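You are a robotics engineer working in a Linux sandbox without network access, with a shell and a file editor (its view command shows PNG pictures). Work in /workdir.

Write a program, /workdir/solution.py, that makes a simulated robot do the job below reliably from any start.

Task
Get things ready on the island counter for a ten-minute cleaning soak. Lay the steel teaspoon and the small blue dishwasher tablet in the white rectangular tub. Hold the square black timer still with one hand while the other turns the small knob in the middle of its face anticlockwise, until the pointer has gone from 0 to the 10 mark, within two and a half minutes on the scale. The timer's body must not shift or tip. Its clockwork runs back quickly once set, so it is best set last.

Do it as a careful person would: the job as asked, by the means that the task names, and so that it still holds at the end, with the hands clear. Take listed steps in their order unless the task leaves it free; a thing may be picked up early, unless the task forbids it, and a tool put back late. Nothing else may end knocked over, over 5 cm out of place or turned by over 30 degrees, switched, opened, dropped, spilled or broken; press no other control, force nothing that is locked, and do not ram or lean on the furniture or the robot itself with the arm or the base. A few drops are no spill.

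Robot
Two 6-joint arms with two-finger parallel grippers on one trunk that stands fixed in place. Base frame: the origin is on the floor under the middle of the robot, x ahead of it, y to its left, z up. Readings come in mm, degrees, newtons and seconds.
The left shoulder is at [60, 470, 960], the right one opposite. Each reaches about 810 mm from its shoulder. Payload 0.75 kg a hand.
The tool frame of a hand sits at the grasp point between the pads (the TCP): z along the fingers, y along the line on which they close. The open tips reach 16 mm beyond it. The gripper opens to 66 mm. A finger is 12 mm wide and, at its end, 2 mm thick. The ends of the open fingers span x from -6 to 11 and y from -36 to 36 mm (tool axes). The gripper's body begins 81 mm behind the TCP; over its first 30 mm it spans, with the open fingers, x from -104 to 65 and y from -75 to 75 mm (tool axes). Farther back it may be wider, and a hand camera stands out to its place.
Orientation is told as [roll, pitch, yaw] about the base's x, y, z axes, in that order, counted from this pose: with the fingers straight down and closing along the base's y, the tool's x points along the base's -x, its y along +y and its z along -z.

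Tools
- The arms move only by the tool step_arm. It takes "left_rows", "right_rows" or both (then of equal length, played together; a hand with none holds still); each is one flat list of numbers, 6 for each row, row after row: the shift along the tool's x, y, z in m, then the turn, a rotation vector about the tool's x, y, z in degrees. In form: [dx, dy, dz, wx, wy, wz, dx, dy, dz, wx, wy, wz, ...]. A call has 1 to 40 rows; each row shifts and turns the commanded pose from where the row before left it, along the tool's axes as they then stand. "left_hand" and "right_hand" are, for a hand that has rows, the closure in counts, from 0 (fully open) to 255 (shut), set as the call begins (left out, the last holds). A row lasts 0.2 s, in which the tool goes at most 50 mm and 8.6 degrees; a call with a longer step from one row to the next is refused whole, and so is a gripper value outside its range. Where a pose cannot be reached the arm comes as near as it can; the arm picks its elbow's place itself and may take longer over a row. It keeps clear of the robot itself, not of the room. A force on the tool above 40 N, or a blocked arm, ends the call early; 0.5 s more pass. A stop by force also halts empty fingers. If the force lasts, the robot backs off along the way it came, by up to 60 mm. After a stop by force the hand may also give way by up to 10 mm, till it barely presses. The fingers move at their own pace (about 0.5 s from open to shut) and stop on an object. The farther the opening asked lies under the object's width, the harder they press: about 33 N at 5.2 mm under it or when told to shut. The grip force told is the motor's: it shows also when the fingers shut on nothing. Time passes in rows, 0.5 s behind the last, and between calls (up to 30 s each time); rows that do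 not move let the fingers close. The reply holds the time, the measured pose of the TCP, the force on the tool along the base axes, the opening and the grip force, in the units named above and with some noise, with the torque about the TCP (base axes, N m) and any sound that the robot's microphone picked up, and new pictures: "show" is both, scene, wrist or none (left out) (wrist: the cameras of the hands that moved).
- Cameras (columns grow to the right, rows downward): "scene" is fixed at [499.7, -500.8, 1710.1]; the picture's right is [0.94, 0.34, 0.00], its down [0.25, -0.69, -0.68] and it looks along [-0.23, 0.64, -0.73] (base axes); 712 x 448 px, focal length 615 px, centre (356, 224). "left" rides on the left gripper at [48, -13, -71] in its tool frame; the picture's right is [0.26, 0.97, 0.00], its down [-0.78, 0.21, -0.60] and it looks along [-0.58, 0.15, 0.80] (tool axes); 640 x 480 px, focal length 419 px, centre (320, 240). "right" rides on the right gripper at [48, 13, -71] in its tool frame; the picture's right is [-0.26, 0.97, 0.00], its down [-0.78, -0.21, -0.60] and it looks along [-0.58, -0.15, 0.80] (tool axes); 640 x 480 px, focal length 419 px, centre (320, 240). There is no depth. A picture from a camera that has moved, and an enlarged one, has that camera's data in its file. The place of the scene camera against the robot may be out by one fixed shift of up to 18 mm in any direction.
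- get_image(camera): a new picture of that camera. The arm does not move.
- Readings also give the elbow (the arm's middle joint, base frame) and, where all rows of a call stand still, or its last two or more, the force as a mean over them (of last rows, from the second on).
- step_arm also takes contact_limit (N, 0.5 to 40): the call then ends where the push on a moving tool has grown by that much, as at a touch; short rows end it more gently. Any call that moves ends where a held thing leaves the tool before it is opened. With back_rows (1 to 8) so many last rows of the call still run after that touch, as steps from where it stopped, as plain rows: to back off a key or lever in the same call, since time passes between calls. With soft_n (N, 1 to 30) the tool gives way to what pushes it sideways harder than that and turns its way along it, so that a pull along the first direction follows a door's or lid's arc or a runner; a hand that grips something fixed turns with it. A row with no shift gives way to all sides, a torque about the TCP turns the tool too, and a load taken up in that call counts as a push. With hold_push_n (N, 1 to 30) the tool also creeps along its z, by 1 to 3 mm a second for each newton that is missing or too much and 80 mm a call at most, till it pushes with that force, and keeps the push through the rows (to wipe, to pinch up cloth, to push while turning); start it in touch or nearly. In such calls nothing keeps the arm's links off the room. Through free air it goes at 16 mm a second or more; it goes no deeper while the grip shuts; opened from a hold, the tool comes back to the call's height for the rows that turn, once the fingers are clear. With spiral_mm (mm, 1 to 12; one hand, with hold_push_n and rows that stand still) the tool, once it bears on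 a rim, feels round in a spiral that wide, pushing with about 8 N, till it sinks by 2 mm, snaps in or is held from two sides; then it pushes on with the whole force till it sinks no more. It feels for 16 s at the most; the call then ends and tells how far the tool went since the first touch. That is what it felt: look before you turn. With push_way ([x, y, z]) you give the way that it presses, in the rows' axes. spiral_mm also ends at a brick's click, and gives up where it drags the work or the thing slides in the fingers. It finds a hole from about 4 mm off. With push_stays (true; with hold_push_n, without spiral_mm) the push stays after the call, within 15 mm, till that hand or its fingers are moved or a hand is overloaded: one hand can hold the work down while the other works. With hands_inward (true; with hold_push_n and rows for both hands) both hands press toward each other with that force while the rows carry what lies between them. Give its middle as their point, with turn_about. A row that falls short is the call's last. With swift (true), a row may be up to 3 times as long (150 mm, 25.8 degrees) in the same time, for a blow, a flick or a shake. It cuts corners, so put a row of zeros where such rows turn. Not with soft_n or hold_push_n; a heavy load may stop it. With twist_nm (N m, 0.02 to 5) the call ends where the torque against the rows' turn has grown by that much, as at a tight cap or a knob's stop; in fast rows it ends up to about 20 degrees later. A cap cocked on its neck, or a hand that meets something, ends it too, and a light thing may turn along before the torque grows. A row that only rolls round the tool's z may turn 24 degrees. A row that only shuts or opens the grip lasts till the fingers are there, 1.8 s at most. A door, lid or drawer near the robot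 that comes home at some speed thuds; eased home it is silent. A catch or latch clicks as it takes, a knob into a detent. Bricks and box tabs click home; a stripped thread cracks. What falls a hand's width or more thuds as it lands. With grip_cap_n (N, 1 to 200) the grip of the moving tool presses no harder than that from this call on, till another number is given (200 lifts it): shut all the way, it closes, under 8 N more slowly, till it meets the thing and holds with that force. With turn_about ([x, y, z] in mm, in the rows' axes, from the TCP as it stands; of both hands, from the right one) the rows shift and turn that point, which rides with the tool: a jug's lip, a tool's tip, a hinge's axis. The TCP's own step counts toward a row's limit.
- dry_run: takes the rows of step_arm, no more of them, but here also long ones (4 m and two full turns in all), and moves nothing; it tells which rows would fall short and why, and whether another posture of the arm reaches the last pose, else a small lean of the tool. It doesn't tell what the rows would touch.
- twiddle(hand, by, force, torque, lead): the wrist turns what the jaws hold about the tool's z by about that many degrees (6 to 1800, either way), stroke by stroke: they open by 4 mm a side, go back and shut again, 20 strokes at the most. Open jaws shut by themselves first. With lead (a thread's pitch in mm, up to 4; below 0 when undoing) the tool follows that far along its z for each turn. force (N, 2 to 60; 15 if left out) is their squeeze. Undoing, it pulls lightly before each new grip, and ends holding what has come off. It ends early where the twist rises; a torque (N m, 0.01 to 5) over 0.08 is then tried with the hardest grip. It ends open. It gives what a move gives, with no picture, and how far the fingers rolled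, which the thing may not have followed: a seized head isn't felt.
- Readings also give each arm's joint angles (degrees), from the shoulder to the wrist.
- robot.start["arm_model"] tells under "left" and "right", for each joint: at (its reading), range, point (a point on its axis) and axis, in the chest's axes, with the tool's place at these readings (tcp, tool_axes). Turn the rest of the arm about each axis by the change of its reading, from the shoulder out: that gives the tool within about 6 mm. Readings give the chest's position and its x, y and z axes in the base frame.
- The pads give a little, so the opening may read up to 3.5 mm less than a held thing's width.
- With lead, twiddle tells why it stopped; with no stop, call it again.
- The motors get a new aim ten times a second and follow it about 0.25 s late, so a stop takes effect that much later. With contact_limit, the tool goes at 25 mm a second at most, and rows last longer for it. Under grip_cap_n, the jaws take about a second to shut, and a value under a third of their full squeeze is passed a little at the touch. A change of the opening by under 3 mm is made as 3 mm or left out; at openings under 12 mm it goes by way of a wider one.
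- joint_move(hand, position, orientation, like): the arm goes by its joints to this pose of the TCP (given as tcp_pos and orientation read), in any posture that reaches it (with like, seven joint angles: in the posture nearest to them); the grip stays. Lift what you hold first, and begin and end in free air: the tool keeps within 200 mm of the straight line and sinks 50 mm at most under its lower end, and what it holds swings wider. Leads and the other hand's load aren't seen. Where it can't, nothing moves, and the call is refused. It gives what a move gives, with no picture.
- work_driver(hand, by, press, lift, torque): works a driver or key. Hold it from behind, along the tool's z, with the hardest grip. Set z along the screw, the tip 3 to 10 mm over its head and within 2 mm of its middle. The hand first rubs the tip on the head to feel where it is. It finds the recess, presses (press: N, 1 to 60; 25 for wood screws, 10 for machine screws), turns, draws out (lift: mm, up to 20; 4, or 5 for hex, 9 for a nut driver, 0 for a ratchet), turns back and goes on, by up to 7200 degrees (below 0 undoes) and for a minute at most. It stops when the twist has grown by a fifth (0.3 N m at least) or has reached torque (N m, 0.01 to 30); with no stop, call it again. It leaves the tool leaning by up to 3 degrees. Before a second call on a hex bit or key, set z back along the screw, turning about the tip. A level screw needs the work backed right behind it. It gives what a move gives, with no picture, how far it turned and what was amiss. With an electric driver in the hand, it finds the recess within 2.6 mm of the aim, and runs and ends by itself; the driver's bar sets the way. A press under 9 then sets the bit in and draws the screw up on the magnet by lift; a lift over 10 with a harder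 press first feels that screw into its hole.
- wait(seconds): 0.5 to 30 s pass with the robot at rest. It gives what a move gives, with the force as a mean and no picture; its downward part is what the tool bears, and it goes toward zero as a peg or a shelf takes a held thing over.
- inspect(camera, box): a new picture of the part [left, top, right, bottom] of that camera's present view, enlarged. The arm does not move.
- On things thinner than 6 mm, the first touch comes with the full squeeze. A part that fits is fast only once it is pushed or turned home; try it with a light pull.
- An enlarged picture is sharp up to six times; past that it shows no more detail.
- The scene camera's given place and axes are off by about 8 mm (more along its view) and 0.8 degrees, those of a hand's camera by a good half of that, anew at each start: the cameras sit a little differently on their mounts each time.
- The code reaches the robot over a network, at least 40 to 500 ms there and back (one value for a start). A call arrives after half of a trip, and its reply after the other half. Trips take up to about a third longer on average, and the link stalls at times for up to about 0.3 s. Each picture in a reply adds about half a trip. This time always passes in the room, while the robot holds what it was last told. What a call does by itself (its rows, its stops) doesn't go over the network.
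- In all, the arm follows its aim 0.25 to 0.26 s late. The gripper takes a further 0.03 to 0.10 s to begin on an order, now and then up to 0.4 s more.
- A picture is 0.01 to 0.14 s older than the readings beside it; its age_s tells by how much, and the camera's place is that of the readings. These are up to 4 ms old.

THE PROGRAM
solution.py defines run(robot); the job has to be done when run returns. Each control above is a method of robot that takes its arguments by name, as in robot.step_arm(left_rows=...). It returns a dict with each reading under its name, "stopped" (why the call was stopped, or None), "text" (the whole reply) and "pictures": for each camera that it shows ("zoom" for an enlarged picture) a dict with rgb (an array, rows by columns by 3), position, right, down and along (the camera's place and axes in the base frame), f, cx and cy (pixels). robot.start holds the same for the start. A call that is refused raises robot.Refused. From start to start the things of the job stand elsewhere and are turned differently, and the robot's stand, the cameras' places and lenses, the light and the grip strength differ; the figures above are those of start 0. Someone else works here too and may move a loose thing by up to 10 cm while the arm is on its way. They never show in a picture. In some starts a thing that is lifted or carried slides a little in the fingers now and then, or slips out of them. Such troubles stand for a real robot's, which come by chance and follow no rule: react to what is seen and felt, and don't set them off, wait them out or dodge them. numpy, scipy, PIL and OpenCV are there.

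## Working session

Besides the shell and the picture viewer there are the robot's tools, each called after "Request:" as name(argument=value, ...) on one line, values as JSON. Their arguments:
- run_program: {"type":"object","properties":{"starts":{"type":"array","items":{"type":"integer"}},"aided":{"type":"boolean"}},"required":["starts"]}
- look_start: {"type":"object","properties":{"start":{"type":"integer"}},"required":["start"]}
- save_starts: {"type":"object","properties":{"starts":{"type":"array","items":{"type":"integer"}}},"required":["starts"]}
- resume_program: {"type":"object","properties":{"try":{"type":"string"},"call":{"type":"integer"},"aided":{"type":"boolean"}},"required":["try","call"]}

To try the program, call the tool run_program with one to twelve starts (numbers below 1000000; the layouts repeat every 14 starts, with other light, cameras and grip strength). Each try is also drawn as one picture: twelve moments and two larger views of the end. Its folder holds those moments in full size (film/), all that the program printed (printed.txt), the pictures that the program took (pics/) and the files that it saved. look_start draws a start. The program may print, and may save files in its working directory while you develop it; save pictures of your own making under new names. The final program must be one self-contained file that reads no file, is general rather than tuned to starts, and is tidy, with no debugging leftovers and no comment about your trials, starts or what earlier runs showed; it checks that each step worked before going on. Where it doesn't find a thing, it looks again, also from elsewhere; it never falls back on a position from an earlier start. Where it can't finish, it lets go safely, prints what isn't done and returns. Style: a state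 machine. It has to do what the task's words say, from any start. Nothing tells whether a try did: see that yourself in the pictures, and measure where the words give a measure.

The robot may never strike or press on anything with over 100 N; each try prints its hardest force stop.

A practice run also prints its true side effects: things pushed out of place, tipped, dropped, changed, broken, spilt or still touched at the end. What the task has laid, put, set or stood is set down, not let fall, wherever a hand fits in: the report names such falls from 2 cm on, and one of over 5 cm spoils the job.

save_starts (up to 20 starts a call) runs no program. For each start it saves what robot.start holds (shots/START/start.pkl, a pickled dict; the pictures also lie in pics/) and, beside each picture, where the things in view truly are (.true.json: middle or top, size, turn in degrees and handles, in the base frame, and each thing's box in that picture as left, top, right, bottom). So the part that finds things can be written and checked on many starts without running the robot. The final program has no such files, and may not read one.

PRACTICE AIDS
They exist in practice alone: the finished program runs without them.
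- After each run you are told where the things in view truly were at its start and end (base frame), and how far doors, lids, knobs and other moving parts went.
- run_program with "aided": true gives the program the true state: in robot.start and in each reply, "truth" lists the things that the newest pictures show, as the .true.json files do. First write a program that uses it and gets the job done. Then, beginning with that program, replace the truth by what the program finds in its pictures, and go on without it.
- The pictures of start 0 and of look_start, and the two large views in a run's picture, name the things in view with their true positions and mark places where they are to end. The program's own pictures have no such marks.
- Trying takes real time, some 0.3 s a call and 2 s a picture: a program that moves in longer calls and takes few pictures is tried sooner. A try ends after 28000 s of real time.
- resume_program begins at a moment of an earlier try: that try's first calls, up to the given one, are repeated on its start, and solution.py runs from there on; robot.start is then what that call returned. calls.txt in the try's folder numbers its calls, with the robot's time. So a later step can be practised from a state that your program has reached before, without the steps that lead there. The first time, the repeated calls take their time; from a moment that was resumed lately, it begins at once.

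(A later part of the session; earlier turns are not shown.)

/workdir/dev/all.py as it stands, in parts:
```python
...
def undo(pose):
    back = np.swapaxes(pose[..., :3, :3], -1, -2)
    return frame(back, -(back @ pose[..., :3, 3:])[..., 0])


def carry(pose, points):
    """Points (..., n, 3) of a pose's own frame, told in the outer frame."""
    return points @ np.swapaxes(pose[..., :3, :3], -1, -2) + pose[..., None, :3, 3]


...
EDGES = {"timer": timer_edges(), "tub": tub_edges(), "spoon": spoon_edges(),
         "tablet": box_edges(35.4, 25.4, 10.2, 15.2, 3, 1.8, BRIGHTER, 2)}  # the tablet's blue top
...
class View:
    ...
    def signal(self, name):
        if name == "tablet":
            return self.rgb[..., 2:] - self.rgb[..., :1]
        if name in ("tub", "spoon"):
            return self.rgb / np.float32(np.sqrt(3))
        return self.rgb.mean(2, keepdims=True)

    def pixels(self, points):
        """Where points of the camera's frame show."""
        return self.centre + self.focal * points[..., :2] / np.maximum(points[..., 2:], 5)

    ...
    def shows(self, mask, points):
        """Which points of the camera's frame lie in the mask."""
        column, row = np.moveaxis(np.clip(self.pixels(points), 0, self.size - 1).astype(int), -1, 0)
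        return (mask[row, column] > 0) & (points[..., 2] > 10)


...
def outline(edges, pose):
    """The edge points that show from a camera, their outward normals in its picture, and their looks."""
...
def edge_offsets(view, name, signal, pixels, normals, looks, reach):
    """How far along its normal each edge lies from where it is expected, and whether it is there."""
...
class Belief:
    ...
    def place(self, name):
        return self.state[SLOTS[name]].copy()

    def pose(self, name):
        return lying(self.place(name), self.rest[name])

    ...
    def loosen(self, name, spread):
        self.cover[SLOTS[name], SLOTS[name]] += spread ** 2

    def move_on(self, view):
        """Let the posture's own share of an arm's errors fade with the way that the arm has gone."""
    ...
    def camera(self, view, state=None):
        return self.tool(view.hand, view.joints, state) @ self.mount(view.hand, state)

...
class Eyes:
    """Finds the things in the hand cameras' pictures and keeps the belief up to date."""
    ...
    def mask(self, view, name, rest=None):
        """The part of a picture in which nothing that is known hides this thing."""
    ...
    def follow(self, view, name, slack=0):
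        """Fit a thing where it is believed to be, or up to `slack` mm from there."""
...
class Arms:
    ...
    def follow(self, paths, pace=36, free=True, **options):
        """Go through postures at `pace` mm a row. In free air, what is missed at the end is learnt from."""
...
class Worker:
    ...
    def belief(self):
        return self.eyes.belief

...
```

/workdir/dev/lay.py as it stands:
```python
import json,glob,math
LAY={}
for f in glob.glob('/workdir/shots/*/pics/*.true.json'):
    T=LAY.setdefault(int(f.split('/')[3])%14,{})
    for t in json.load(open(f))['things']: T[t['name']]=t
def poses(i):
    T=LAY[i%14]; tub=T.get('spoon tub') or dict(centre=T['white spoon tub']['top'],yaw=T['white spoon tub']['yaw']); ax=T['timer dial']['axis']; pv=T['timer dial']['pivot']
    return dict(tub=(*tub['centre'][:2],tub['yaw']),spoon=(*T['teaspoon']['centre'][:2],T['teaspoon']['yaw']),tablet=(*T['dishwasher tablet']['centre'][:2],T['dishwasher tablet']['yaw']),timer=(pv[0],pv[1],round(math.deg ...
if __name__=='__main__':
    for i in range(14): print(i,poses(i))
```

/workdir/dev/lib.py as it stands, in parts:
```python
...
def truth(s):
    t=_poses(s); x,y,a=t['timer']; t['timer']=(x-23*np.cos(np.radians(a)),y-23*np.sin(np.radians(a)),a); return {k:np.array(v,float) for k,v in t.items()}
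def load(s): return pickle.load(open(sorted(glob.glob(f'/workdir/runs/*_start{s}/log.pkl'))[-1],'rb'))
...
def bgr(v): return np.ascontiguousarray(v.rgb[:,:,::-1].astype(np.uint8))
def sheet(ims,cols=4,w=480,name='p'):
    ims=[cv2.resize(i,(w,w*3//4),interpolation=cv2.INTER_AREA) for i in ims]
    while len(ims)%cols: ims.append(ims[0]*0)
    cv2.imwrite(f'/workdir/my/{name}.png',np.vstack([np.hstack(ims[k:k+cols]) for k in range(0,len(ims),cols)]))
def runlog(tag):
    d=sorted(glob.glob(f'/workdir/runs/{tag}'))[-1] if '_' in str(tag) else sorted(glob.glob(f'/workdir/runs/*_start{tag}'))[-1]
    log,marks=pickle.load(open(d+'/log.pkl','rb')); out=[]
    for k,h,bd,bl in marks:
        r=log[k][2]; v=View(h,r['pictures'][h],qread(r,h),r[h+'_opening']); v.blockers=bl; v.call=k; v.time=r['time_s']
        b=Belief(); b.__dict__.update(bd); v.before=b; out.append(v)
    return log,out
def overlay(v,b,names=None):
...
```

View /workdir/my/p.png

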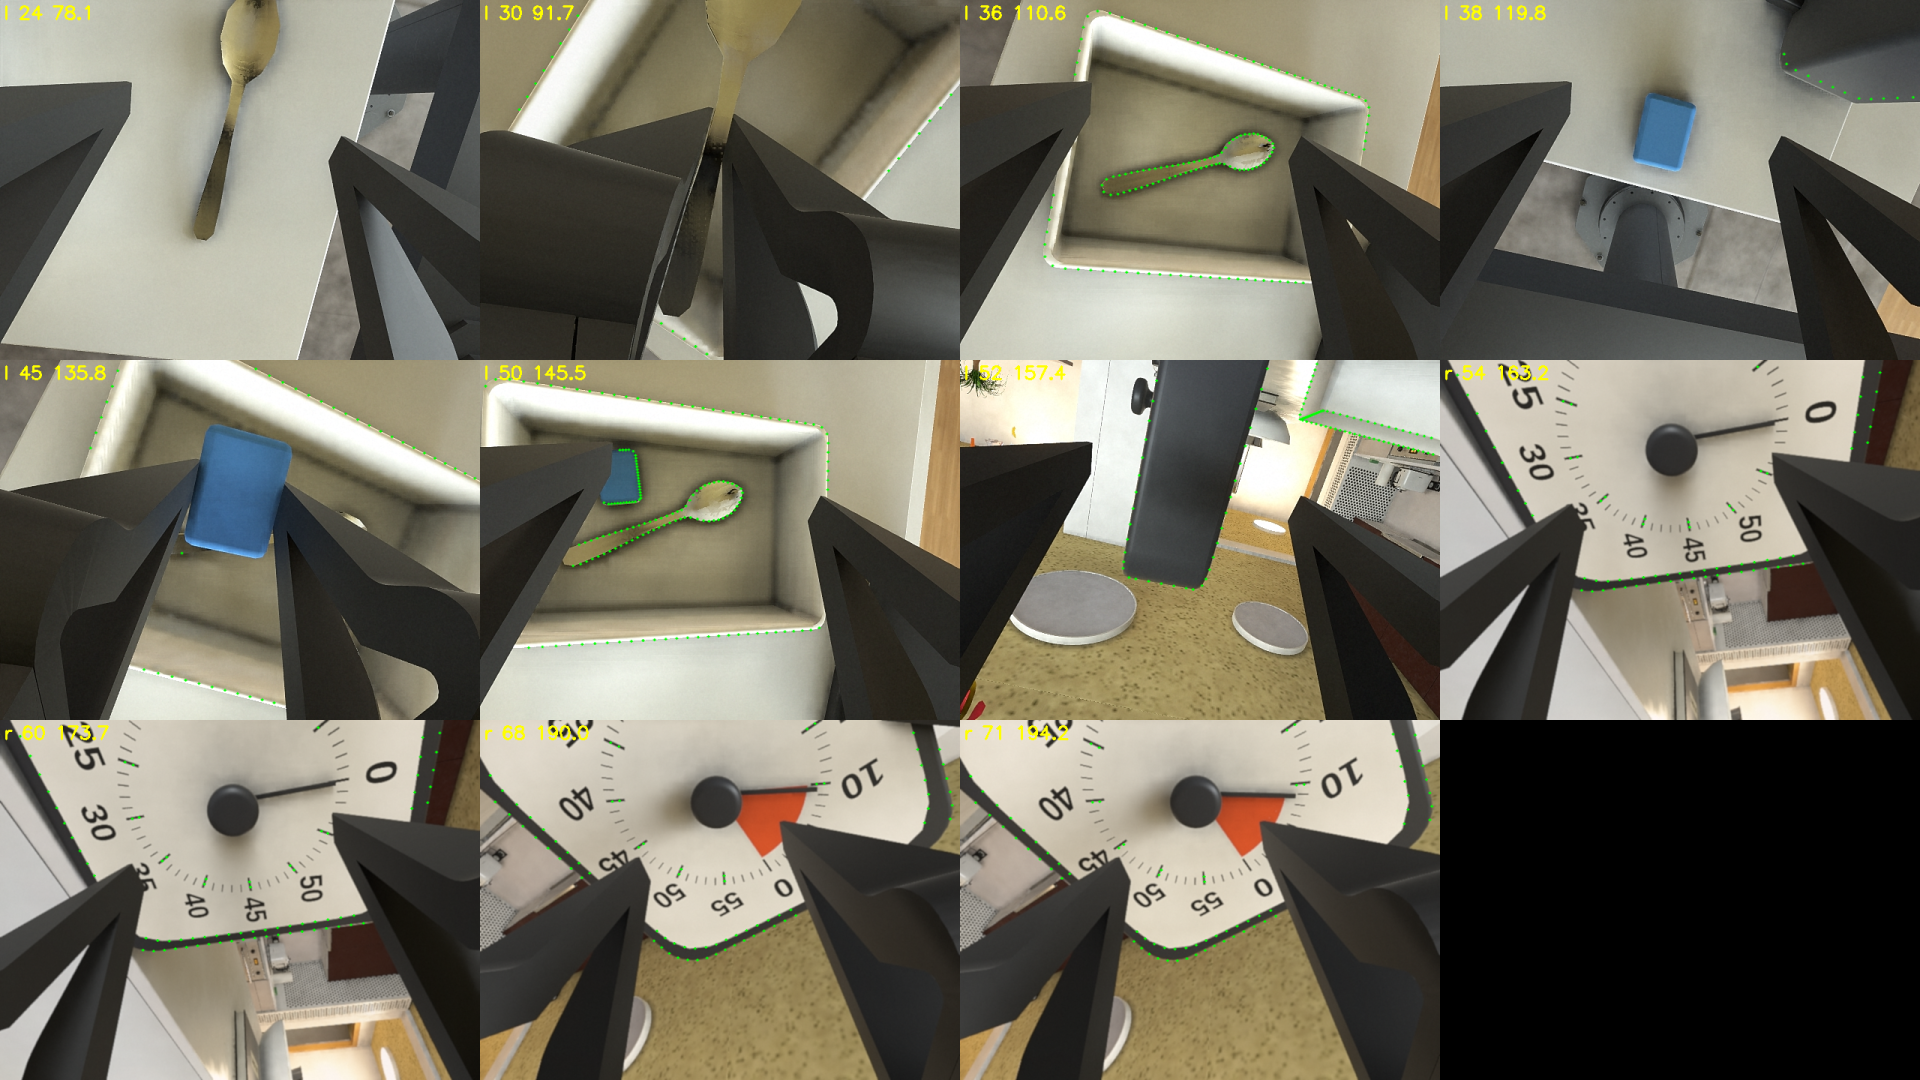

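Request:
run_program(starts=[0,1,3,4,5,7])

```text
start 0: the program crashed; ended at 209 s after 61 calls; force stops 1, the hardest at 40 N; side effects: none; picture: runs/013_start0/film.png
truly, at the start (base frame, mm): teaspoon middle [331.0, 124.0, 956.0], turned 27.0 degrees; white spoon tub top [490.0, 120.0, 954.0], turned 0.0 degrees; dishwasher tablet middle [343.0, 34.0, 958.0], turned -3.0 degrees; visual timer middle [465.0, -91.0, 1048.0], turned -87.0 degrees; timer dial middle [421.0, -94.0, 1048.0], turned to 0.0 degrees (shut 0.0, open 330.0); spoon tub middle [490.0, 120.0, 984.0], turned 0.0 degrees
truly, at the end (base frame, mm): teaspoon middle [487.0, 116.0, 960.0], turned 29.0 degrees; white spoon tub top [490.0, 120.0, 954.0], turned 0.0 degrees; dishwasher tablet middle [519.0, 88.0, 962.0], turned -76.0 degrees; visual timer middle [465.0, -91.0, 1048.0], turned -87.0 degrees; timer dial middle [421.0, -94.0, 1048.0], turned to 0.0 degrees (shut 0.0, open 330.0); spoon tub middle [490.0, 120.0, 984.0], turned 0.0 degrees
truly, parts that move: timer dial turns from 0 (shut) to 330 (open) degrees: 0 at the start, 0 to 0 on the way, 0 at the end
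ile "solution.py", line 1261, in run
    state = state()
  File "solution.py", line 1381, in hold_timer
    print(self.settle(hand, poses[-1], [3, 0.7, 3]), (undo(poses[-1]) @ self.tool(hand))[:3, 3].round(1))
          ~~~~~~~~~~~^^^^^^^^^^^^^^^^^^^^^^^^^^^^^^
  File "solution.py", line 1206, in settle
    self.glide(hand, [pose], **options)
    ~~~~~~~~~~^^^^^^^^^^^^^^^^^^^^^^^^^
  File "solution.py", line 1199, in glide
    self.arms.follow({hand: self.postures(hand, poses)}, pace, **options)
    ~~~~~~~~~~~~~~~~^^^^^^^^^^^^^^^^^^^^^^^^^^^^^^^^^^^^^^^^^^^^^^^^^^^^^
  File "solution.py", line 1125, in follow
    self.send({hand: aims for hand, (aims, _) in planned.items()}, **options)
    ~~~~~~~~~^^^^^^^^^^^^^^^^^^^^^^^^^^^^^^^^^^^^^^^^^^^^^^^^^^^^^^^^^^^^^^^^
  File "solution.py", line 1099, in send
    raise Halted(self.reading["stopped"])
<run_path>.Halted: stopped in row 5 (left hand): the force on the tool passed its limit at 40 N (the readings are from after the stop); the commanded pose is now the measured one

cpu 23 calls 62
Traceback (most recent call last):
  File "solution.py", line 1439, in run
    try: _run(p)
         ~~~~^^^
  File "solution.py", line 1415, in run
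    Job(robot).run()
    ~~~~~~~~~~~~~~^^
  File "solution.py", line 1261, in run
    state = state()
  File "solution.py", line 1381, in hold_timer
    print(self.settle(hand, poses[-1], [3, 0.7, 3]), (undo(poses[-1]) @ self.tool(hand))[:3, 3].round(1))
          ~~~~~~~~~~~^^^^^^^^^^^^^^^^^^^^^^^^^^^^^^
  File "solution.py", line 1206, in settle
    self.glide(hand, [pose], **options)
    ~~~~~~~~~~^^^^^^^^^^^^^^^^^^^^^^^^^
  File "solution.py", line 1199, in glide
    self.arms.follow({hand: self.postures(hand, poses)}, pace, **options)
    ~~~~~~~~~~~~~~~~^^^^^^^^^^^^^^^^^^^^^^^^^^^^^^^^^^^^^^^^^^^^^^^^^^^^^
  File "solution.py", line 1125, in follow
    self.send({hand: aims for hand, (aims, _) in planned.items()}, **options)
    ~~~~~~~~~^^^^^^^^^^^^^^^^^^^^^^^^^^^^^^^^^^^^^^^^^^^^^^^^^^^^^^^^^^^^^^^^
  File "solution.py", line 1099, in send
    raise Halted(self.reading["stopped"])
<run_path>.Halted: stopped in row 5 (left hand): the force on the tool passed its limit at 40 N (the readings are from after the stop); the commanded pose is now the measured one

start 1: the program ran to its end; ended at 140 s after 40 calls; force stops 0; side effects: teaspoon was let fall 4 cm into its place; picture: runs/013_start1/film.png
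truly, at the start (base frame, mm): teaspoon middle [380.0, 30.0, 955.0], turned 0.0 degrees; white spoon tub top [666.0, 64.0, 954.0], turned 94.0 degrees; dishwasher tablet middle [431.0, 110.0, 958.0], turned -5.0 degrees; visual timer middle [410.0, -105.0, 1048.0], turned 126.0 degrees; timer dial middle [446.0, -79.0, 1048.0], turned to 0.0 degrees (shut 0.0, open 330.0); spoon tub middle [666.0, 64.0, 984.0], turned 94.0 degrees
truly, at the end (base frame, mm): teaspoon middle [688.0, 76.0, 960.0], turned -68.0 degrees; white spoon tub top [666.0, 64.0, 954.0], turned 94.0 degrees; dishwasher tablet middle [431.0, 110.0, 958.0], turned -5.0 degrees; visual timer middle [413.0, -111.0, 1048.0], turned 126.0 degrees; timer dial middle [449.0, -84.0, 1048.0], turned to 0.0 degrees (shut 0.0, open 330.0); spoon tub middle [666.0, 64.0, 984.0], turned 94.0 degrees; island baking cupboard top drawer middle [660.0, 93.0, 811.0], slid to 0.0 (shut 0.0, open 225.0)
truly, parts that move: timer dial turns from 0 (shut) to 330 (open) degrees: 0 at the start, 0 to 0 on the way, 0 at the end; island baking cupboard top drawer slides from 0 (shut) to 225 (open) mm: 0 at the start, 0 to 0 on the way, 0 at the end
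   0.0 s  unfold
   5.5 s  take_stock
  57.2 s  choose
  57.2 s  plan_transfer
57.30684783398008 [-13.1   4.   37.8  -3.2  -0.   -0.    0.4  -0.7 148.3 -16.7   5.2  23.8   0.   12.1]
  57.2 s  approach
{'spoon'} [-2.5  0.8  0.6]
  85.0 s  pick
miss [ 0.1 -1.2  1.4]
miss [ 0.1 -1.2  1.4]
grip 6.7
lifted 6.7
  92.7 s  carry_over
set() [0. 0. 0.] 6.7
 110.1 s  lay
miss [-0.7 -2.   6.4]
 116.7 s  inspect
{'tub'}
in tub True [687.2  76.1 291.7]
 129.2 s  choose
 129.2 s  plan_transfer
73.79922732972686 [  2.    3.8 -39.4  -1.    0.8  -3.6   0.6  -0.4   2.4   7.   -8.   34.7   0.3   5.7]
 129.2 s  approach
{'timer'} [0.2 0.5 0. ]
cpu 22 calls 41

start 3: the program ran to its end; ended at 180 s after 56 calls; force stops 0; side effects: none; picture: runs/013_start3/film.png
truly, at the start (base frame, mm): teaspoon middle [384.0, 56.0, 956.0], turned 18.0 degrees; white spoon tub top [632.0, 17.0, 954.0], turned -1.0 degrees; dishwasher tablet middle [415.0, -105.0, 958.0], turned -92.0 degrees; visual timer middle [506.0, -160.0, 1048.0], turned -92.0 degrees; timer dial middle [462.0, -159.0, 1048.0], turned to 0.0 degrees (shut 0.0, open 330.0)
truly, at the end (base frame, mm): teaspoon middle [623.0, 5.0, 960.0], turned -21.0 degrees; dishwasher tablet middle [415.0, -105.0, 958.0], turned -92.0 degrees; visual timer middle [505.0, -161.0, 1048.0], turned -92.0 degrees; timer dial middle [461.0, -160.0, 1048.0], turned to 41.9 degrees (shut 0.0, open 330.0); spoon tub middle [633.0, 17.0, 984.0], turned -1.0 degrees; island baking cupboard top drawer middle [660.0, 43.0, 811.0], slid to 0.0 (shut 0.0, open 225.0)
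truly, parts that move: timer dial turns from 0 (shut) to 330 (open) degrees: 0 at the start, 0 to 52.6 on the way, 41.9 at the end; island baking cupboard top drawer slides from 0 (shut) to 225 (open) mm: 0 at the start, 0 to 0 on the way, 0 at the end
   0.0 s  unfold
   5.7 s  take_stock
  62.3 s  choose
  62.3 s  plan_transfer
34.40317001318723 [  2.4   2.7  40.    4.1   0.    5.4   0.2   0.2 199.2  -0.1   9.    8.7   0.1   8.8]
  62.3 s  approach
{'spoon'} [-1.8  1.7 -0. ]
  89.5 s  pick
miss [0.3 1.3 0.2]
miss [0.3 1.3 0.2]
grip 5.3
lifted 5.3
  98.7 s  carry_over
set() [0. 0. 0.] 5.3
 104.8 s  lay
miss [-0.3 -1.4 -2.2]
 112.2 s  inspect
{'tub'}
in tub True [624.6   5.6 339.7]
 125.3 s  choose
 125.3 s  plan_transfer
129.25243005807863 [-11.8   2.2 -51.8   3.4   0.9 -10.5   0.5  -0.5 -23.9  10.5 -13.1   8.5   0.    0.5]
 125.3 s  choose
 125.3 s  plan_timer
3.693561647698586 right [107.7  -0. ] [89.5 -7.  -0.   1.8  0.1] 1
 125.3 s  hold_timer
{'timer'} [0.  0.7 0.1]
{'timer'} [ 0.  -0.8 -0.1]
miss [ 4.7 -0.6  1. ]
True [ 1.3 -0.4  0.6]
grip 44.9
 156.8 s  turn_knob
{'timer'} [-0.2 -0.1  0. ]
miss [ 1.3 -0.  -1.5]
True [ 0.8 -0.1 -0.4]
grip 23.5
miss [-0.9  0.8 -0.9] [-0.1  0.   0.6] 23.5
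 175.2 s  let_go
cpu 26 calls 57

start 4: the program crashed; ended at 207 s after 63 calls; force stops 0; side effects: timer is still touched; picture: runs/013_start4/film.png
truly, at the start (base frame, mm): teaspoon middle [380.0, 180.0, 955.0], turned 0.0 degrees; white spoon tub top [658.0, 195.0, 954.0], turned 163.0 degrees; dishwasher tablet middle [396.0, 237.0, 958.0], turned -3.0 degrees; visual timer middle [403.0, 36.0, 1048.0], turned 47.0 degrees; timer dial middle [435.0, 5.0, 1048.0], turned to 0.0 degrees (shut 0.0, open 330.0); spoon tub middle [658.0, 195.0, 984.0], turned 163.0 degrees
truly, at the end (base frame, mm): teaspoon middle [646.0, 203.0, 960.0], turned -1.0 degrees; white spoon tub top [658.0, 195.0, 954.0], turned 163.0 degrees; dishwasher tablet middle [636.0, 168.0, 962.0], turned -43.0 degrees; visual timer middle [388.0, 38.0, 1053.0], turned 28.0 degrees; timer dial middle [408.0, 1.0, 1067.0], turned to 0.0 degrees (shut 0.0, open 330.0); spoon tub middle [658.0, 195.0, 984.0], turned 163.0 degrees
truly, parts that move: timer dial turns from 0 (shut) to 330 (open) degrees: 0 at the start, 0 to 0 on the way, 0 at the end

9.560824809039653 right [-56.2 -39.5] [-90.1  17.4  -9.9   0.8  10.1] 1
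 161.0 s  hold_timer
{'timer'} [  33.6  -26.7 -153.5]
set() [0. 0. 0.]
miss [-1.9 -2.  -1.7]
True [ 0.9 -0.7  0.3]
grip 55.4
 194.7 s  turn_knob
set() [0. 0. 0.]
STOPPED 63 stopped in row 33 (left hand): the held thing left the tool; the commanded pose is now the measured one
Traceback (most recent call last):
  File "solution.py", line 1439, in run
    try: _run(p)
         ~~~~^^^
  File "solution.py", line 1415, in run
    Job(robot).run()
    ~~~~~~~~~~~~~~^^
  File "solution.py", line 1261, in run
    state = state()
  File "solution.py", line 1393, in turn_knob
    self.glide(hand, poses[1:3])
    ~~~~~~~~~~^^^^^^^^^^^^^^^^^^
  File "solution.py", line 1199, in glide
    self.arms.follow({hand: self.postures(hand, poses)}, pace, **options)
    ~~~~~~~~~~~~~~~~^^^^^^^^^^^^^^^^^^^^^^^^^^^^^^^^^^^^^^^^^^^^^^^^^^^^^
  File "solution.py", line 1125, in follow
    self.send({hand: aims for hand, (aims, _) in planned.items()}, **options)
    ~~~~~~~~~^^^^^^^^^^^^^^^^^^^^^^^^^^^^^^^^^^^^^^^^^^^^^^^^^^^^^^^^^^^^^^^^
  File "solution.py", line 1099, in send
    raise Halted(self.reading["stopped"])
<run_path>.Halted: stopped in row 33 (left hand): the held thing left the tool; the commanded pose is now the measured one

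cpu 34 calls 64
Traceback (most recent call last):
  File "solution.py", line 1439, in run
    try: _run(p)
         ~~~~^^^
  File "solution.py", line 1415, in run
    Job(robot).run()
    ~~~~~~~~~~~~~~^^
  File "solution.py", line 1261, in run
    state = state()
  File "solution.py", line 1393, in turn_knob
    self.glide(hand, poses[1:3])
    ~~~~~~~~~~^^^^^^^^^^^^^^^^^^
  File "solution.py", line 1199, in glide
    self.arms.follow({hand: self.postures(hand, poses)}, pace, **options)
    ~~~~~~~~~~~~~~~~^^^^^^^^^^^^^^^^^^^^^^^^^^^^^^^^^^^^^^^^^^^^^^^^^^^^^
  File "solution.py", line 1125, in follow
    self.send({hand: aims for hand, (aims, _) in planned.items()}, **options)
    ~~~~~~~~~^^^^^^^^^^^^^^^^^^^^^^^^^^^^^^^^^^^^^^^^^^^^^^^^^^^^^^^^^^^^^^^^
  File "solution.py", line 1099, in send
    raise Halted(self.reading["stopped"])
<run_path>.Halted: stopped in row 33 (left hand): the held thing left the tool; the commanded pose is now the measured one

start 5: the program crashed; ended at 182 s after 50 calls; force stops 1, the hardest at 50 N; side effects: timer is still touched; picture: runs/013_start5/film.png
truly, at the start (base frame, mm): teaspoon middle [472.0, 29.0, 956.0], turned 42.0 degrees; white spoon tub top [721.0, 171.0, 954.0], turned -105.0 degrees; dishwasher tablet middle [513.0, -61.0, 958.0], turned -179.0 degrees; visual timer middle [581.0, -20.0, 1048.0], turned -90.0 degrees; timer dial middle [537.0, -20.0, 1048.0], turned to 0.0 degrees (shut 0.0, open 330.0)
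truly, at the end (base frame, mm): teaspoon middle [708.0, 225.0, 1001.0], turned -15.0 degrees; white spoon tub top [732.0, 165.0, 954.0], turned -107.0 degrees; dishwasher tablet middle [513.0, -61.0, 958.0], turned -179.0 degrees; visual timer middle [586.0, -20.0, 1048.0], turned -92.0 degrees; timer dial middle [542.0, -18.0, 1048.0], turned to 0.0 degrees (shut 0.0, open 330.0); spoon tub middle [732.0, 165.0, 984.0], turned -107.0 degrees; muffin cup middle [560.0, 154.0, 801.0], turned -180.0 degrees; muffin cup middle [660.0, 153.0, 801.0], turned -180.0 degrees; island baking cupboard top drawer middle [760.0, 143.0, 811.0], slid to 0.0 (shut 0.0, open 225.0); muffin cup middle [759.0, 153.0, 801.0], turned -180.0 degrees; muffin cup middle [859.0, 155.0, 801.0], turned -180.0 degrees
truly, parts that move: timer dial turns from 0 (shut) to 330 (open) degrees: 0 at the start, 0 to 0 on the way, 0 at the end; island baking cupboard top drawer slides from 0 (shut) to 225 (open) mm: 0 at the start, 0 to 0 on the way, 0 at the end
[ 0.1  0.  -0.9]
grip 47.0
 169.7 s  turn_knob
set() [0. 0. 0.]
STOPPED 50 stopped in row 32 (left hand): the force on the tool passed its limit at 50 N (the readings are from after the stop); the commanded pose is now the measured one
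Traceback (most recent call last):
  File "solution.py", line 1439, in run
    try: _run(p)
         ~~~~^^^
  File "solution.py", line 1415, in run
    Job(robot).run()
    ~~~~~~~~~~~~~~^^
  File "solution.py", line 1261, in run
    state = state()
  File "solution.py", line 1393, in turn_knob
    self.glide(hand, poses[1:3])
    ~~~~~~~~~~^^^^^^^^^^^^^^^^^^
  File "solution.py", line 1199, in glide
    self.arms.follow({hand: self.postures(hand, poses)}, pace, **options)
    ~~~~~~~~~~~~~~~~^^^^^^^^^^^^^^^^^^^^^^^^^^^^^^^^^^^^^^^^^^^^^^^^^^^^^
  File "solution.py", line 1125, in follow
    self.send({hand: aims for hand, (aims, _) in planned.items()}, **options)
    ~~~~~~~~~^^^^^^^^^^^^^^^^^^^^^^^^^^^^^^^^^^^^^^^^^^^^^^^^^^^^^^^^^^^^^^^^
  File "solution.py", line 1099, in send
    raise Halted(self.reading["stopped"])
<run_path>.Halted: stopped in row 32 (left hand): the force on the tool passed its limit at 50 N (the readings are from after the stop); the commanded pose is now the measured one

cpu 30 calls 51
Traceback (most recent call last):
  File "solution.py", line 1439, in run
    try: _run(p)
         ~~~~^^^
  File "solution.py", line 1415, in run
    Job(robot).run()
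    ~~~~~~~~~~~~~~^^
  File "solution.py", line 1261, in run
    state = state()
  File "solution.py", line 1393, in turn_knob
    self.glide(hand, poses[1:3])
    ~~~~~~~~~~^^^^^^^^^^^^^^^^^^
  File "solution.py", line 1199, in glide
    self.arms.follow({hand: self.postures(hand, poses)}, pace, **options)
    ~~~~~~~~~~~~~~~~^^^^^^^^^^^^^^^^^^^^^^^^^^^^^^^^^^^^^^^^^^^^^^^^^^^^^
  File "solution.py", line 1125, in follow
    self.send({hand: aims for hand, (aims, _) in planned.items()}, **options)
    ~~~~~~~~~^^^^^^^^^^^^^^^^^^^^^^^^^^^^^^^^^^^^^^^^^^^^^^^^^^^^^^^^^^^^^^^^
  File "solution.py", line 1099, in send
    raise Halted(self.reading["stopped"])
<run_path>.Halted: stopped in row 32 (left hand): the force on the tool passed its limit at 50 N (the readings are from after the stop); the commanded pose is now the measured one

start 7: the program crashed; ended at 154 s after 54 calls; force stops 0; side effects: none; picture: runs/013_start7/film.png
truly, at the start (base frame, mm): teaspoon middle [382.0, -83.0, 955.0], turned -2.0 degrees; dishwasher tablet middle [379.0, -22.0, 958.0], turned -151.0 degrees; visual timer middle [494.0, -211.0, 1048.0], turned -130.0 degrees; timer dial middle [461.0, -182.0, 1048.0], turned to 0.0 degrees (shut 0.0, open 330.0); spoon tub middle [514.0, 46.0, 984.0], turned -5.0 degrees
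truly, at the end (base frame, mm): teaspoon middle [504.0, 53.0, 960.0], turned 1.0 degrees; white spoon tub top [514.0, 46.0, 954.0], turned -5.0 degrees; dishwasher tablet middle [506.0, 18.0, 962.0], turned -155.0 degrees; visual timer middle [494.0, -211.0, 1048.0], turned -130.0 degrees; timer dial middle [461.0, -182.0, 1048.0], turned to 0.0 degrees (shut 0.0, open 330.0); spoon tub middle [514.0, 46.0, 984.0], turned -5.0 degrees; island baking cupboard top drawer middle [660.0, -7.0, 811.0], slid to 0.0 (shut 0.0, open 225.0); muffin cup middle [659.0, 3.0, 801.0], turned -180.0 degrees; muffin cup middle [759.0, 5.0, 801.0], turned -180.0 degrees
truly, parts that move: timer dial turns from 0 (shut) to 330 (open) degrees: 0 at the start, 0 to 0 on the way, 0 at the end; island baking cupboard top drawer slides from 0 (shut) to 225 (open) mm: 0 at the start, 0 to 0 on the way, 0 at the end
   0.0 s  unfold
   5.1 s  take_stock
  57.0 s  choose
  57.0 s  plan_transfer
6.573460129252136 [ -7.5   0.  -29.8 -12.    1.1  -9.8  -0.2   0.2  41.2   1.5   6.7   0.    0.    6.9]
  57.0 s  approach
{'spoon', 'tub', 'tablet'} [ 1.2  0.5 -0.4]
  76.8 s  pick
miss [0.2 0.8 3. ]
miss [-0.3 -0.9  3.5]
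grip 6.3
lifted 6.3
  94.4 s  carry_over
{'tub'} [ 0.2  0.2 -0. ] 6.3
  98.9 s  lay
miss [ 0.8  0.8 -1.2]
 105.4 s  inspect
{'tub'}
in tub True [505.8  53.    0.9]
 113.7 s  choose
 113.7 s  plan_transfer
14.097770019804193 [  2.    3.5 -47.6   5.    1.2  -2.   -0.1  -0.7 -20.   -0.4  18.5   0.    0.2   5.8]
 113.7 s  approach
{'timer', 'tub', 'tablet'} [-0.7  1.  -0.4]
 125.3 s  pick
miss [ 1.7 -0.7  3.4]
miss [1.3 0.3 1.3]
grip 36.0
lifted 36.0
 135.5 s  carry_over
{'timer'} [ 0.3 -1.1 -0. ] 36.0
 139.9 s  lay
miss [0.2 0.8 2.6]
 146.9 s  inspect
{'spoon', 'tub'}
in tub True [510.4  17.9  25.3]
 153.7 s  choose
 153.7 s  plan_timer
Traceback (most recent call last):
  File "solution.py", line 1439, in run
    try: _run(p)
         ~~~~^^^
  File "solution.py", line 1415, in run
    Job(robot).run()
    ~~~~~~~~~~~~~~^^
  File "solution.py", line 1261, in run
    state = state()
  File "solution.py", line 1366, in plan_timer
    cost, self.plan, self.hold, self.strokes = min(options, key=lambda option: option[0])
                                               ~~~^^^^^^^^^^^^^^^^^^^^^^^^^^^^^^^^^^^^^^^
ValueError: min() iterable argument is empty

cpu 26 calls 55
Traceback (most recent call last):
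  File "solution.py", line 1439, in run
    try: _run(p)
         ~~~~^^^
  File "solution.py", line 1415, in run
    Job(robot).run()
    ~~~~~~~~~~~~~~^^
  File "solution.py", line 1261, in run
    state = state()
  File "solution.py", line 1366, in plan_timer
    cost, self.plan, self.hold, self.strokes = min(options, key=lambda option: option[0])
                                               ~~~^^^^^^^^^^^^^^^^^^^^^^^^^^^^^^^^^^^^^^^
ValueError: min() iterable argument is empty
```

```bash
cd /workdir/dev; for s in 0 4 5; do echo == $s; sed -n '/plan_timer/,/Traceback/p' ../runs/013_start$s/printed.txt; done; sed -n '1,/plan_timer/p' ../runs/013_start5/printed.txt; python - <<'E'
from lib import *
ims=[]
for s,idx in ((1,[-1]),(4,[-3,-2,-1]),(5,[9,10,-3,-2,-1]),(7,[-3,-2,-1])):
    log,V=runlog(s)
    for k in idx:
        ims.append(overlay(V[k],V[k].before))
    print(s,[ (v.call,v.before.place('timer').round()) for v in V[8:]], truth(s)['timer'])
sheet(ims)
E
```

```text
== 0
 165.6 s  plan_timer
3.6621531125321196 right [107.8   0. ] [70.3 -6.8 -0.   1.5  0. ] 1
 165.6 s  hold_timer
{'timer'} [ -54.6  -50.7 -185.3]
set() [0. 0. 0.]
miss [ 21.8   4.  -15.5]
STOPPED 61 stopped in row 5 (left hand): the force on the tool passed its limit at 40 N (the readings are from after the stop); the commanded pose is now the measured one
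Traceback (most recent call last):
== 4
 161.0 s  plan_timer
9.560824809039653 right [-56.2 -39.5] [-90.1  17.4  -9.9   0.8  10.1] 1
 161.0 s  hold_timer
{'timer'} [  33.6  -26.7 -153.5]
set() [0. 0. 0.]
miss [-1.9 -2.  -1.7]
True [ 0.9 -0.7  0.3]
grip 55.4
 194.7 s  turn_knob
set() [0. 0. 0.]
STOPPED 63 stopped in row 33 (left hand): the held thing left the tool; the commanded pose is now the measured one
Traceback (most recent call last):
== 5
 132.8 s  plan_timer
3.4502682679905248 left [-0.6 -0. ] [-99.9   7.   -0.    0.7   0. ] 1
 132.8 s  hold_timer
{'timer'} [  5.    1.  171.5]
set() [0. 0. 0.]
miss [ 0.1  0.  -0.9]
True [ 0.1  0.  -0.9]
grip 47.0
 169.7 s  turn_knob
set() [0. 0. 0.]
STOPPED 50 stopped in row 32 (left hand): the force on the tool passed its limit at 50 N (the readings are from after the stop); the commanded pose is now the measured one
Traceback (most recent call last):
92.37677333787309 [ 12.    0.7 -28.8 -12.   -0.3  24.3   0.6   0.8   6.8   9.2 -14.1  17.3   0.9  14.7]
  65.4 s  approach
{'timer', 'spoon', 'tub'} [-0.2  0.5 -0. ]
  85.4 s  pick
miss [-0.5  0.8  3.7]
miss [-1.5 -0.3  2.5]
grip 5.8
lifted 5.8
 106.9 s  carry_over
set() [0. 0. 0.] 5.5
 114.7 s  lay
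miss [-1.3  0.1 10.2]
 125.5 s  inspect
{'tub'}
in tub False [480.4  30.3  41.8]
 132.8 s  choose
 132.8 s  plan_transfer
495.5613287318435 [  2.1   0.  -51.7  -5.    0.1   4.7   0.7   0.7   2.8   5.    5.2  40.    0.3   5.2]
 132.8 s  choose
 132.8 s  plan_timer
1 [(25, array([ 417., -101.,   36.])), (32, array([ 417., -101.,   36.])), (38, array([ 417., -101.,   36.])), (40, array([ 417., -101.,   36.]))] [ 416.3 -100.4   35.6]
4 [(24, array([400.,  32., 317.])), (30, array([400.,  32., 317.])), (35, array([400.,  32., 317.])), (38, array([400.,  32., 317.])), (45, array([400.,  32., 317.])), (50, array([401.,  32., 317.])), (52, array([401.,  32., 317.])), (54, array([434.,   6., 164.])), (61, array([434.,   6., 164.]))] [409.2  29.7 -43. ]
5 [(24, array([581., -20., 180.])), (35, array([581., -19., 180.])), (40, array([581., -19., 180.])), (43, array([581., -19., 180.])), (45, array([586., -18., 352.])), (48, array([586., -18., 352.]))] [573. -20. 180.]
7 [(24, array([ 493., -205.,  140.])), (35, array([ 494., -205.,  140.])), (40, array([ 494., -205.,  140.])), (42, array([ 494., -205.,  140.])), (49, array([ 493., -205.,  140.])), (54, array([ 577., -258.,   24.]))] [ 488.5 -205.9  139.5]
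```

View /workdir/my/p.png

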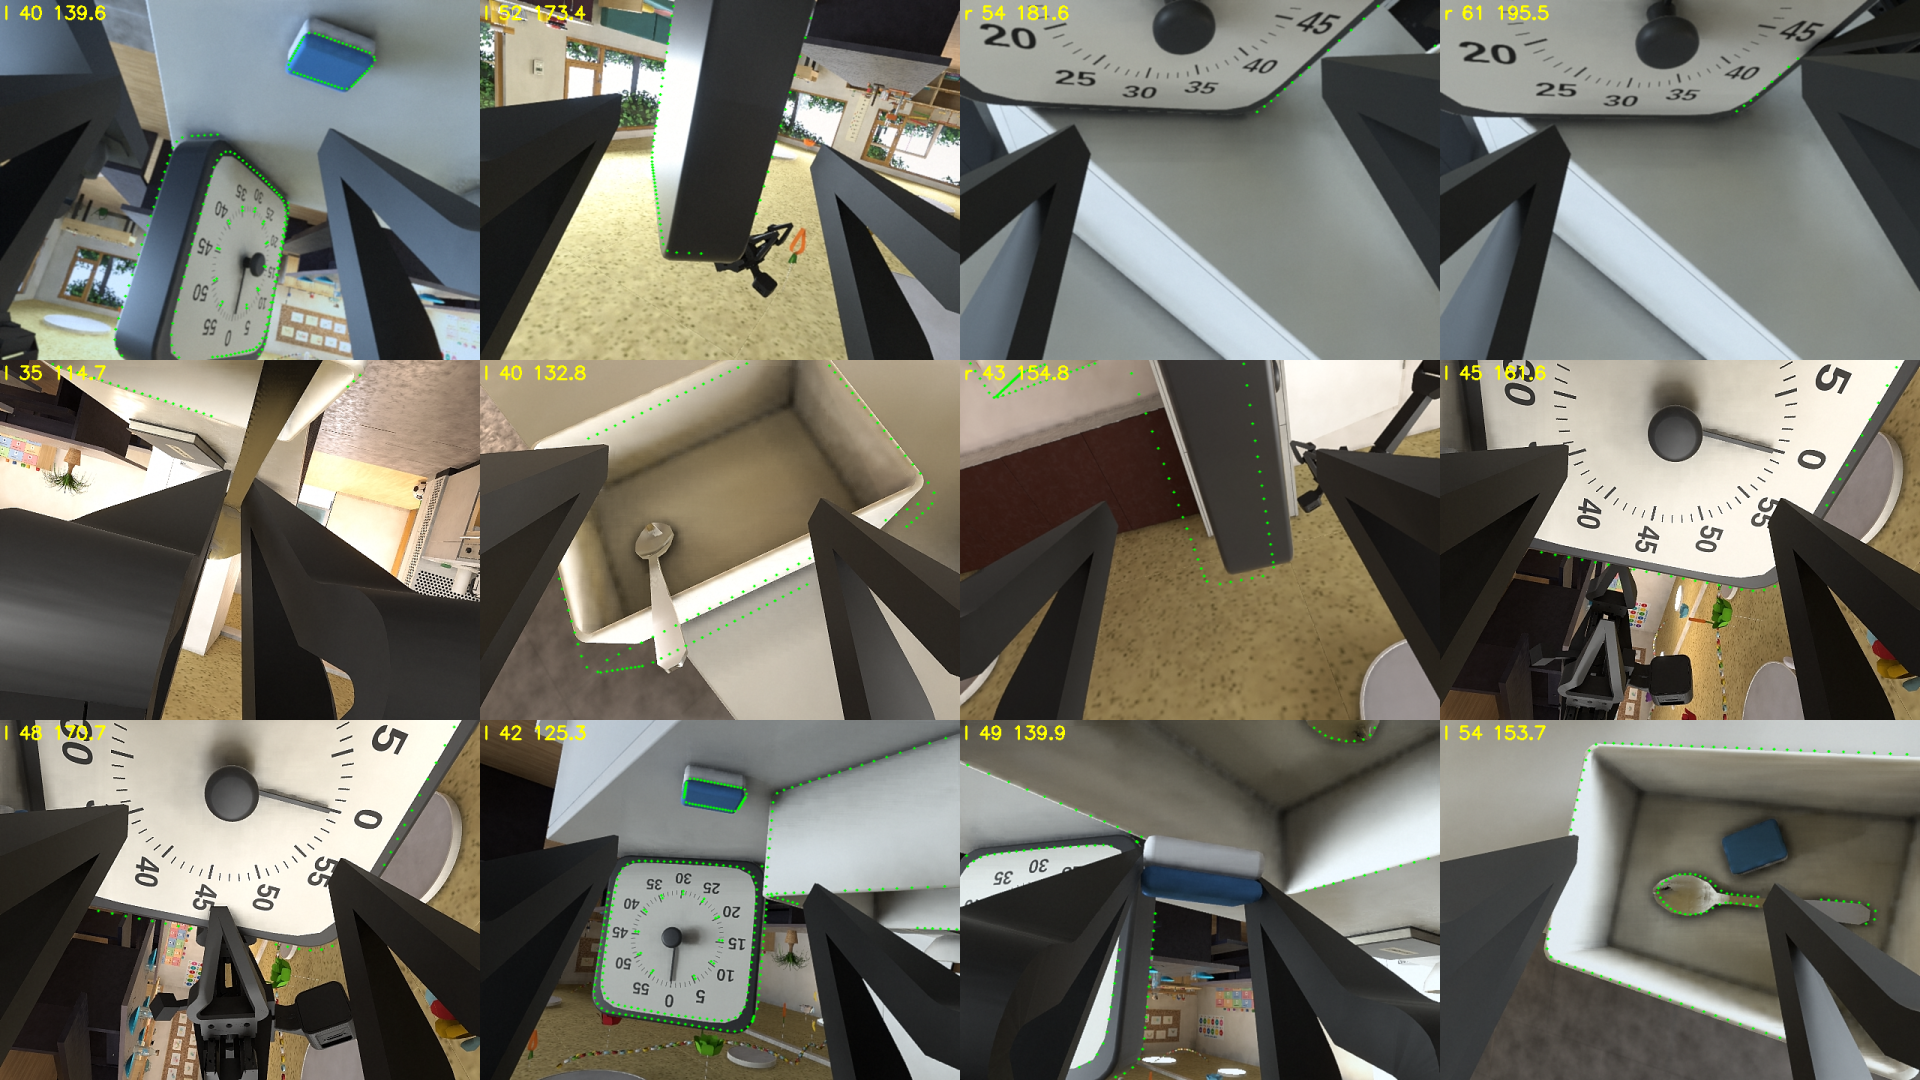

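```bash
cd /workdir/dev; cat >> lib.py <<'E'
def probes(v,b,n,im=None,reach=2):
    im=bgr(v) if im is None else im; E=Eyes(); E.belief=b
    P=undo(b.camera(v))@b.pose(n); pts,nr,lk=outline(EDGES[n],P); pts=carry(P,pts); ok=v.shows(E.mask(v,n),pts)
    if ok.sum()<2: return im
    pts,nr,lk=pts[ok],nr[ok],lk[ok]; px=v.pixels(pts); noise=np.hypot(.7,.3*v.focal/pts[:,2])
    off,found=edge_offsets(v,n,v.signal(n),px,nr,lk,reach*np.median(noise)/.7)
    for p,o,f,nn,d in zip(px,off,found,noise,nr):
        c=(0,255,0) if f and abs(o)<1.2*nn else (0,200,255) if f else (0,0,255)
        cv2.circle(im,(int(p[0]*16),int(p[1]*16)),24,c,-1,cv2.LINE_AA,4)
    return im
E
python - <<'E'
from lib import *
ims=[]
for s,call,n in ((1,40,'tablet'),(4,52,'timer'),(0,None,'timer'),(5,43,'timer'),(7,49,'timer'),(5,40,'tub')):
    log,V=runlog(s)
    v=[v for v in V if v.call==call][0] if call else V[-2]
    E=Eyes(); E.belief=copy.deepcopy(v.before); E.belief.move_on(v); E.belief.loosen(n,0.5); f=E.follow(v,n)
    print(s,v.call,n,f[1:],f.belief.place(n)-v.before.place(n))
    ims.append(probes(v,f.belief,n))
sheet(ims,3,640)
log,V=runlog(5)
for v in V[8:]: print(v.call,v.before.state[:9],v.before.state[24:33],v.before.place('tub'))
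E_=pickle.load(open('/tmp/E145.pkl','rb'))[0]; print(E_.belief.state[:9],E_.belief.state[24:33],E_.belief.place('tub'))
E
```

```text
1 40 tablet (39, 56, 1.7461524403168458) [-0.9  0.5 -0.4]
4 52 timer (21, 57, 2.4930268542244907) [0.2 1.8 0. ]
0 54 timer (26, 31, 8.167527458526807) [ 0.4 -2.  -0.6]
5 43 timer (4, 36, 0.5109129165919502) [-1.2  0.5 -0.2]
7 49 timer (39, 54, 2.0571095546120466) [-0.1 -0.3  0.1]
5 40 tub (36, 102, 9.0072457979992) [-1.6 -0.2 -1.6]
24 [ 0.1  0.1  0.  -0.7 -2.2 -0.  -0.7  1.1  2.5] [ 0.1 -0.  -0.   0.8  1.2  0.2  0.3 -1.   0.5] [730.2 171.8  74.6]
35 [ 0.1  0.1  0.1 -0.7 -2.2 -0.  -0.6  1.1  2.3] [ 0.1 -0.  -0.   0.8  1.2  0.2  0.3 -1.1  0.5] [729.5 172.2  74.7]
40 [ 0.1  0.1  0.1 -0.7 -2.2 -0.  -0.6  1.1  2.3] [ 0.1 -0.  -0.   0.8  1.2  0.2  0.3 -1.1  0.5] [729.5 172.2  74.7]
43 [ 0.1  0.1  0.  -0.7 -2.2 -0.  -0.7  1.1  2.1] [ 0.1 -0.  -0.   0.8  1.2  0.2  0.4 -1.   0.5] [740.8 167.5  72.8]
45 [ 0.2  0.1  0.  -0.7 -2.2 -0.  -2.7  3.4  2. ] [-0.   0.   0.   1.   1.4  1.1  4.4 -2.   1.8] [738.1 168.2  72.7]
48 [ 0.2  0.1  0.  -0.7 -2.2 -0.  -2.7  3.4  2. ] [-0.   0.   0.   1.   1.4  1.1  4.4 -2.   1.8] [738.1 168.2  72.7]
[ 0.3  0.1 -0.  -0.6 -2.3 -0.  -6.8  2.   1.8] [-0.5  0.  -0.2  1.   2.4  1.6  6.1 -1.9  1.1] [723.1 170.2  74.4]
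```

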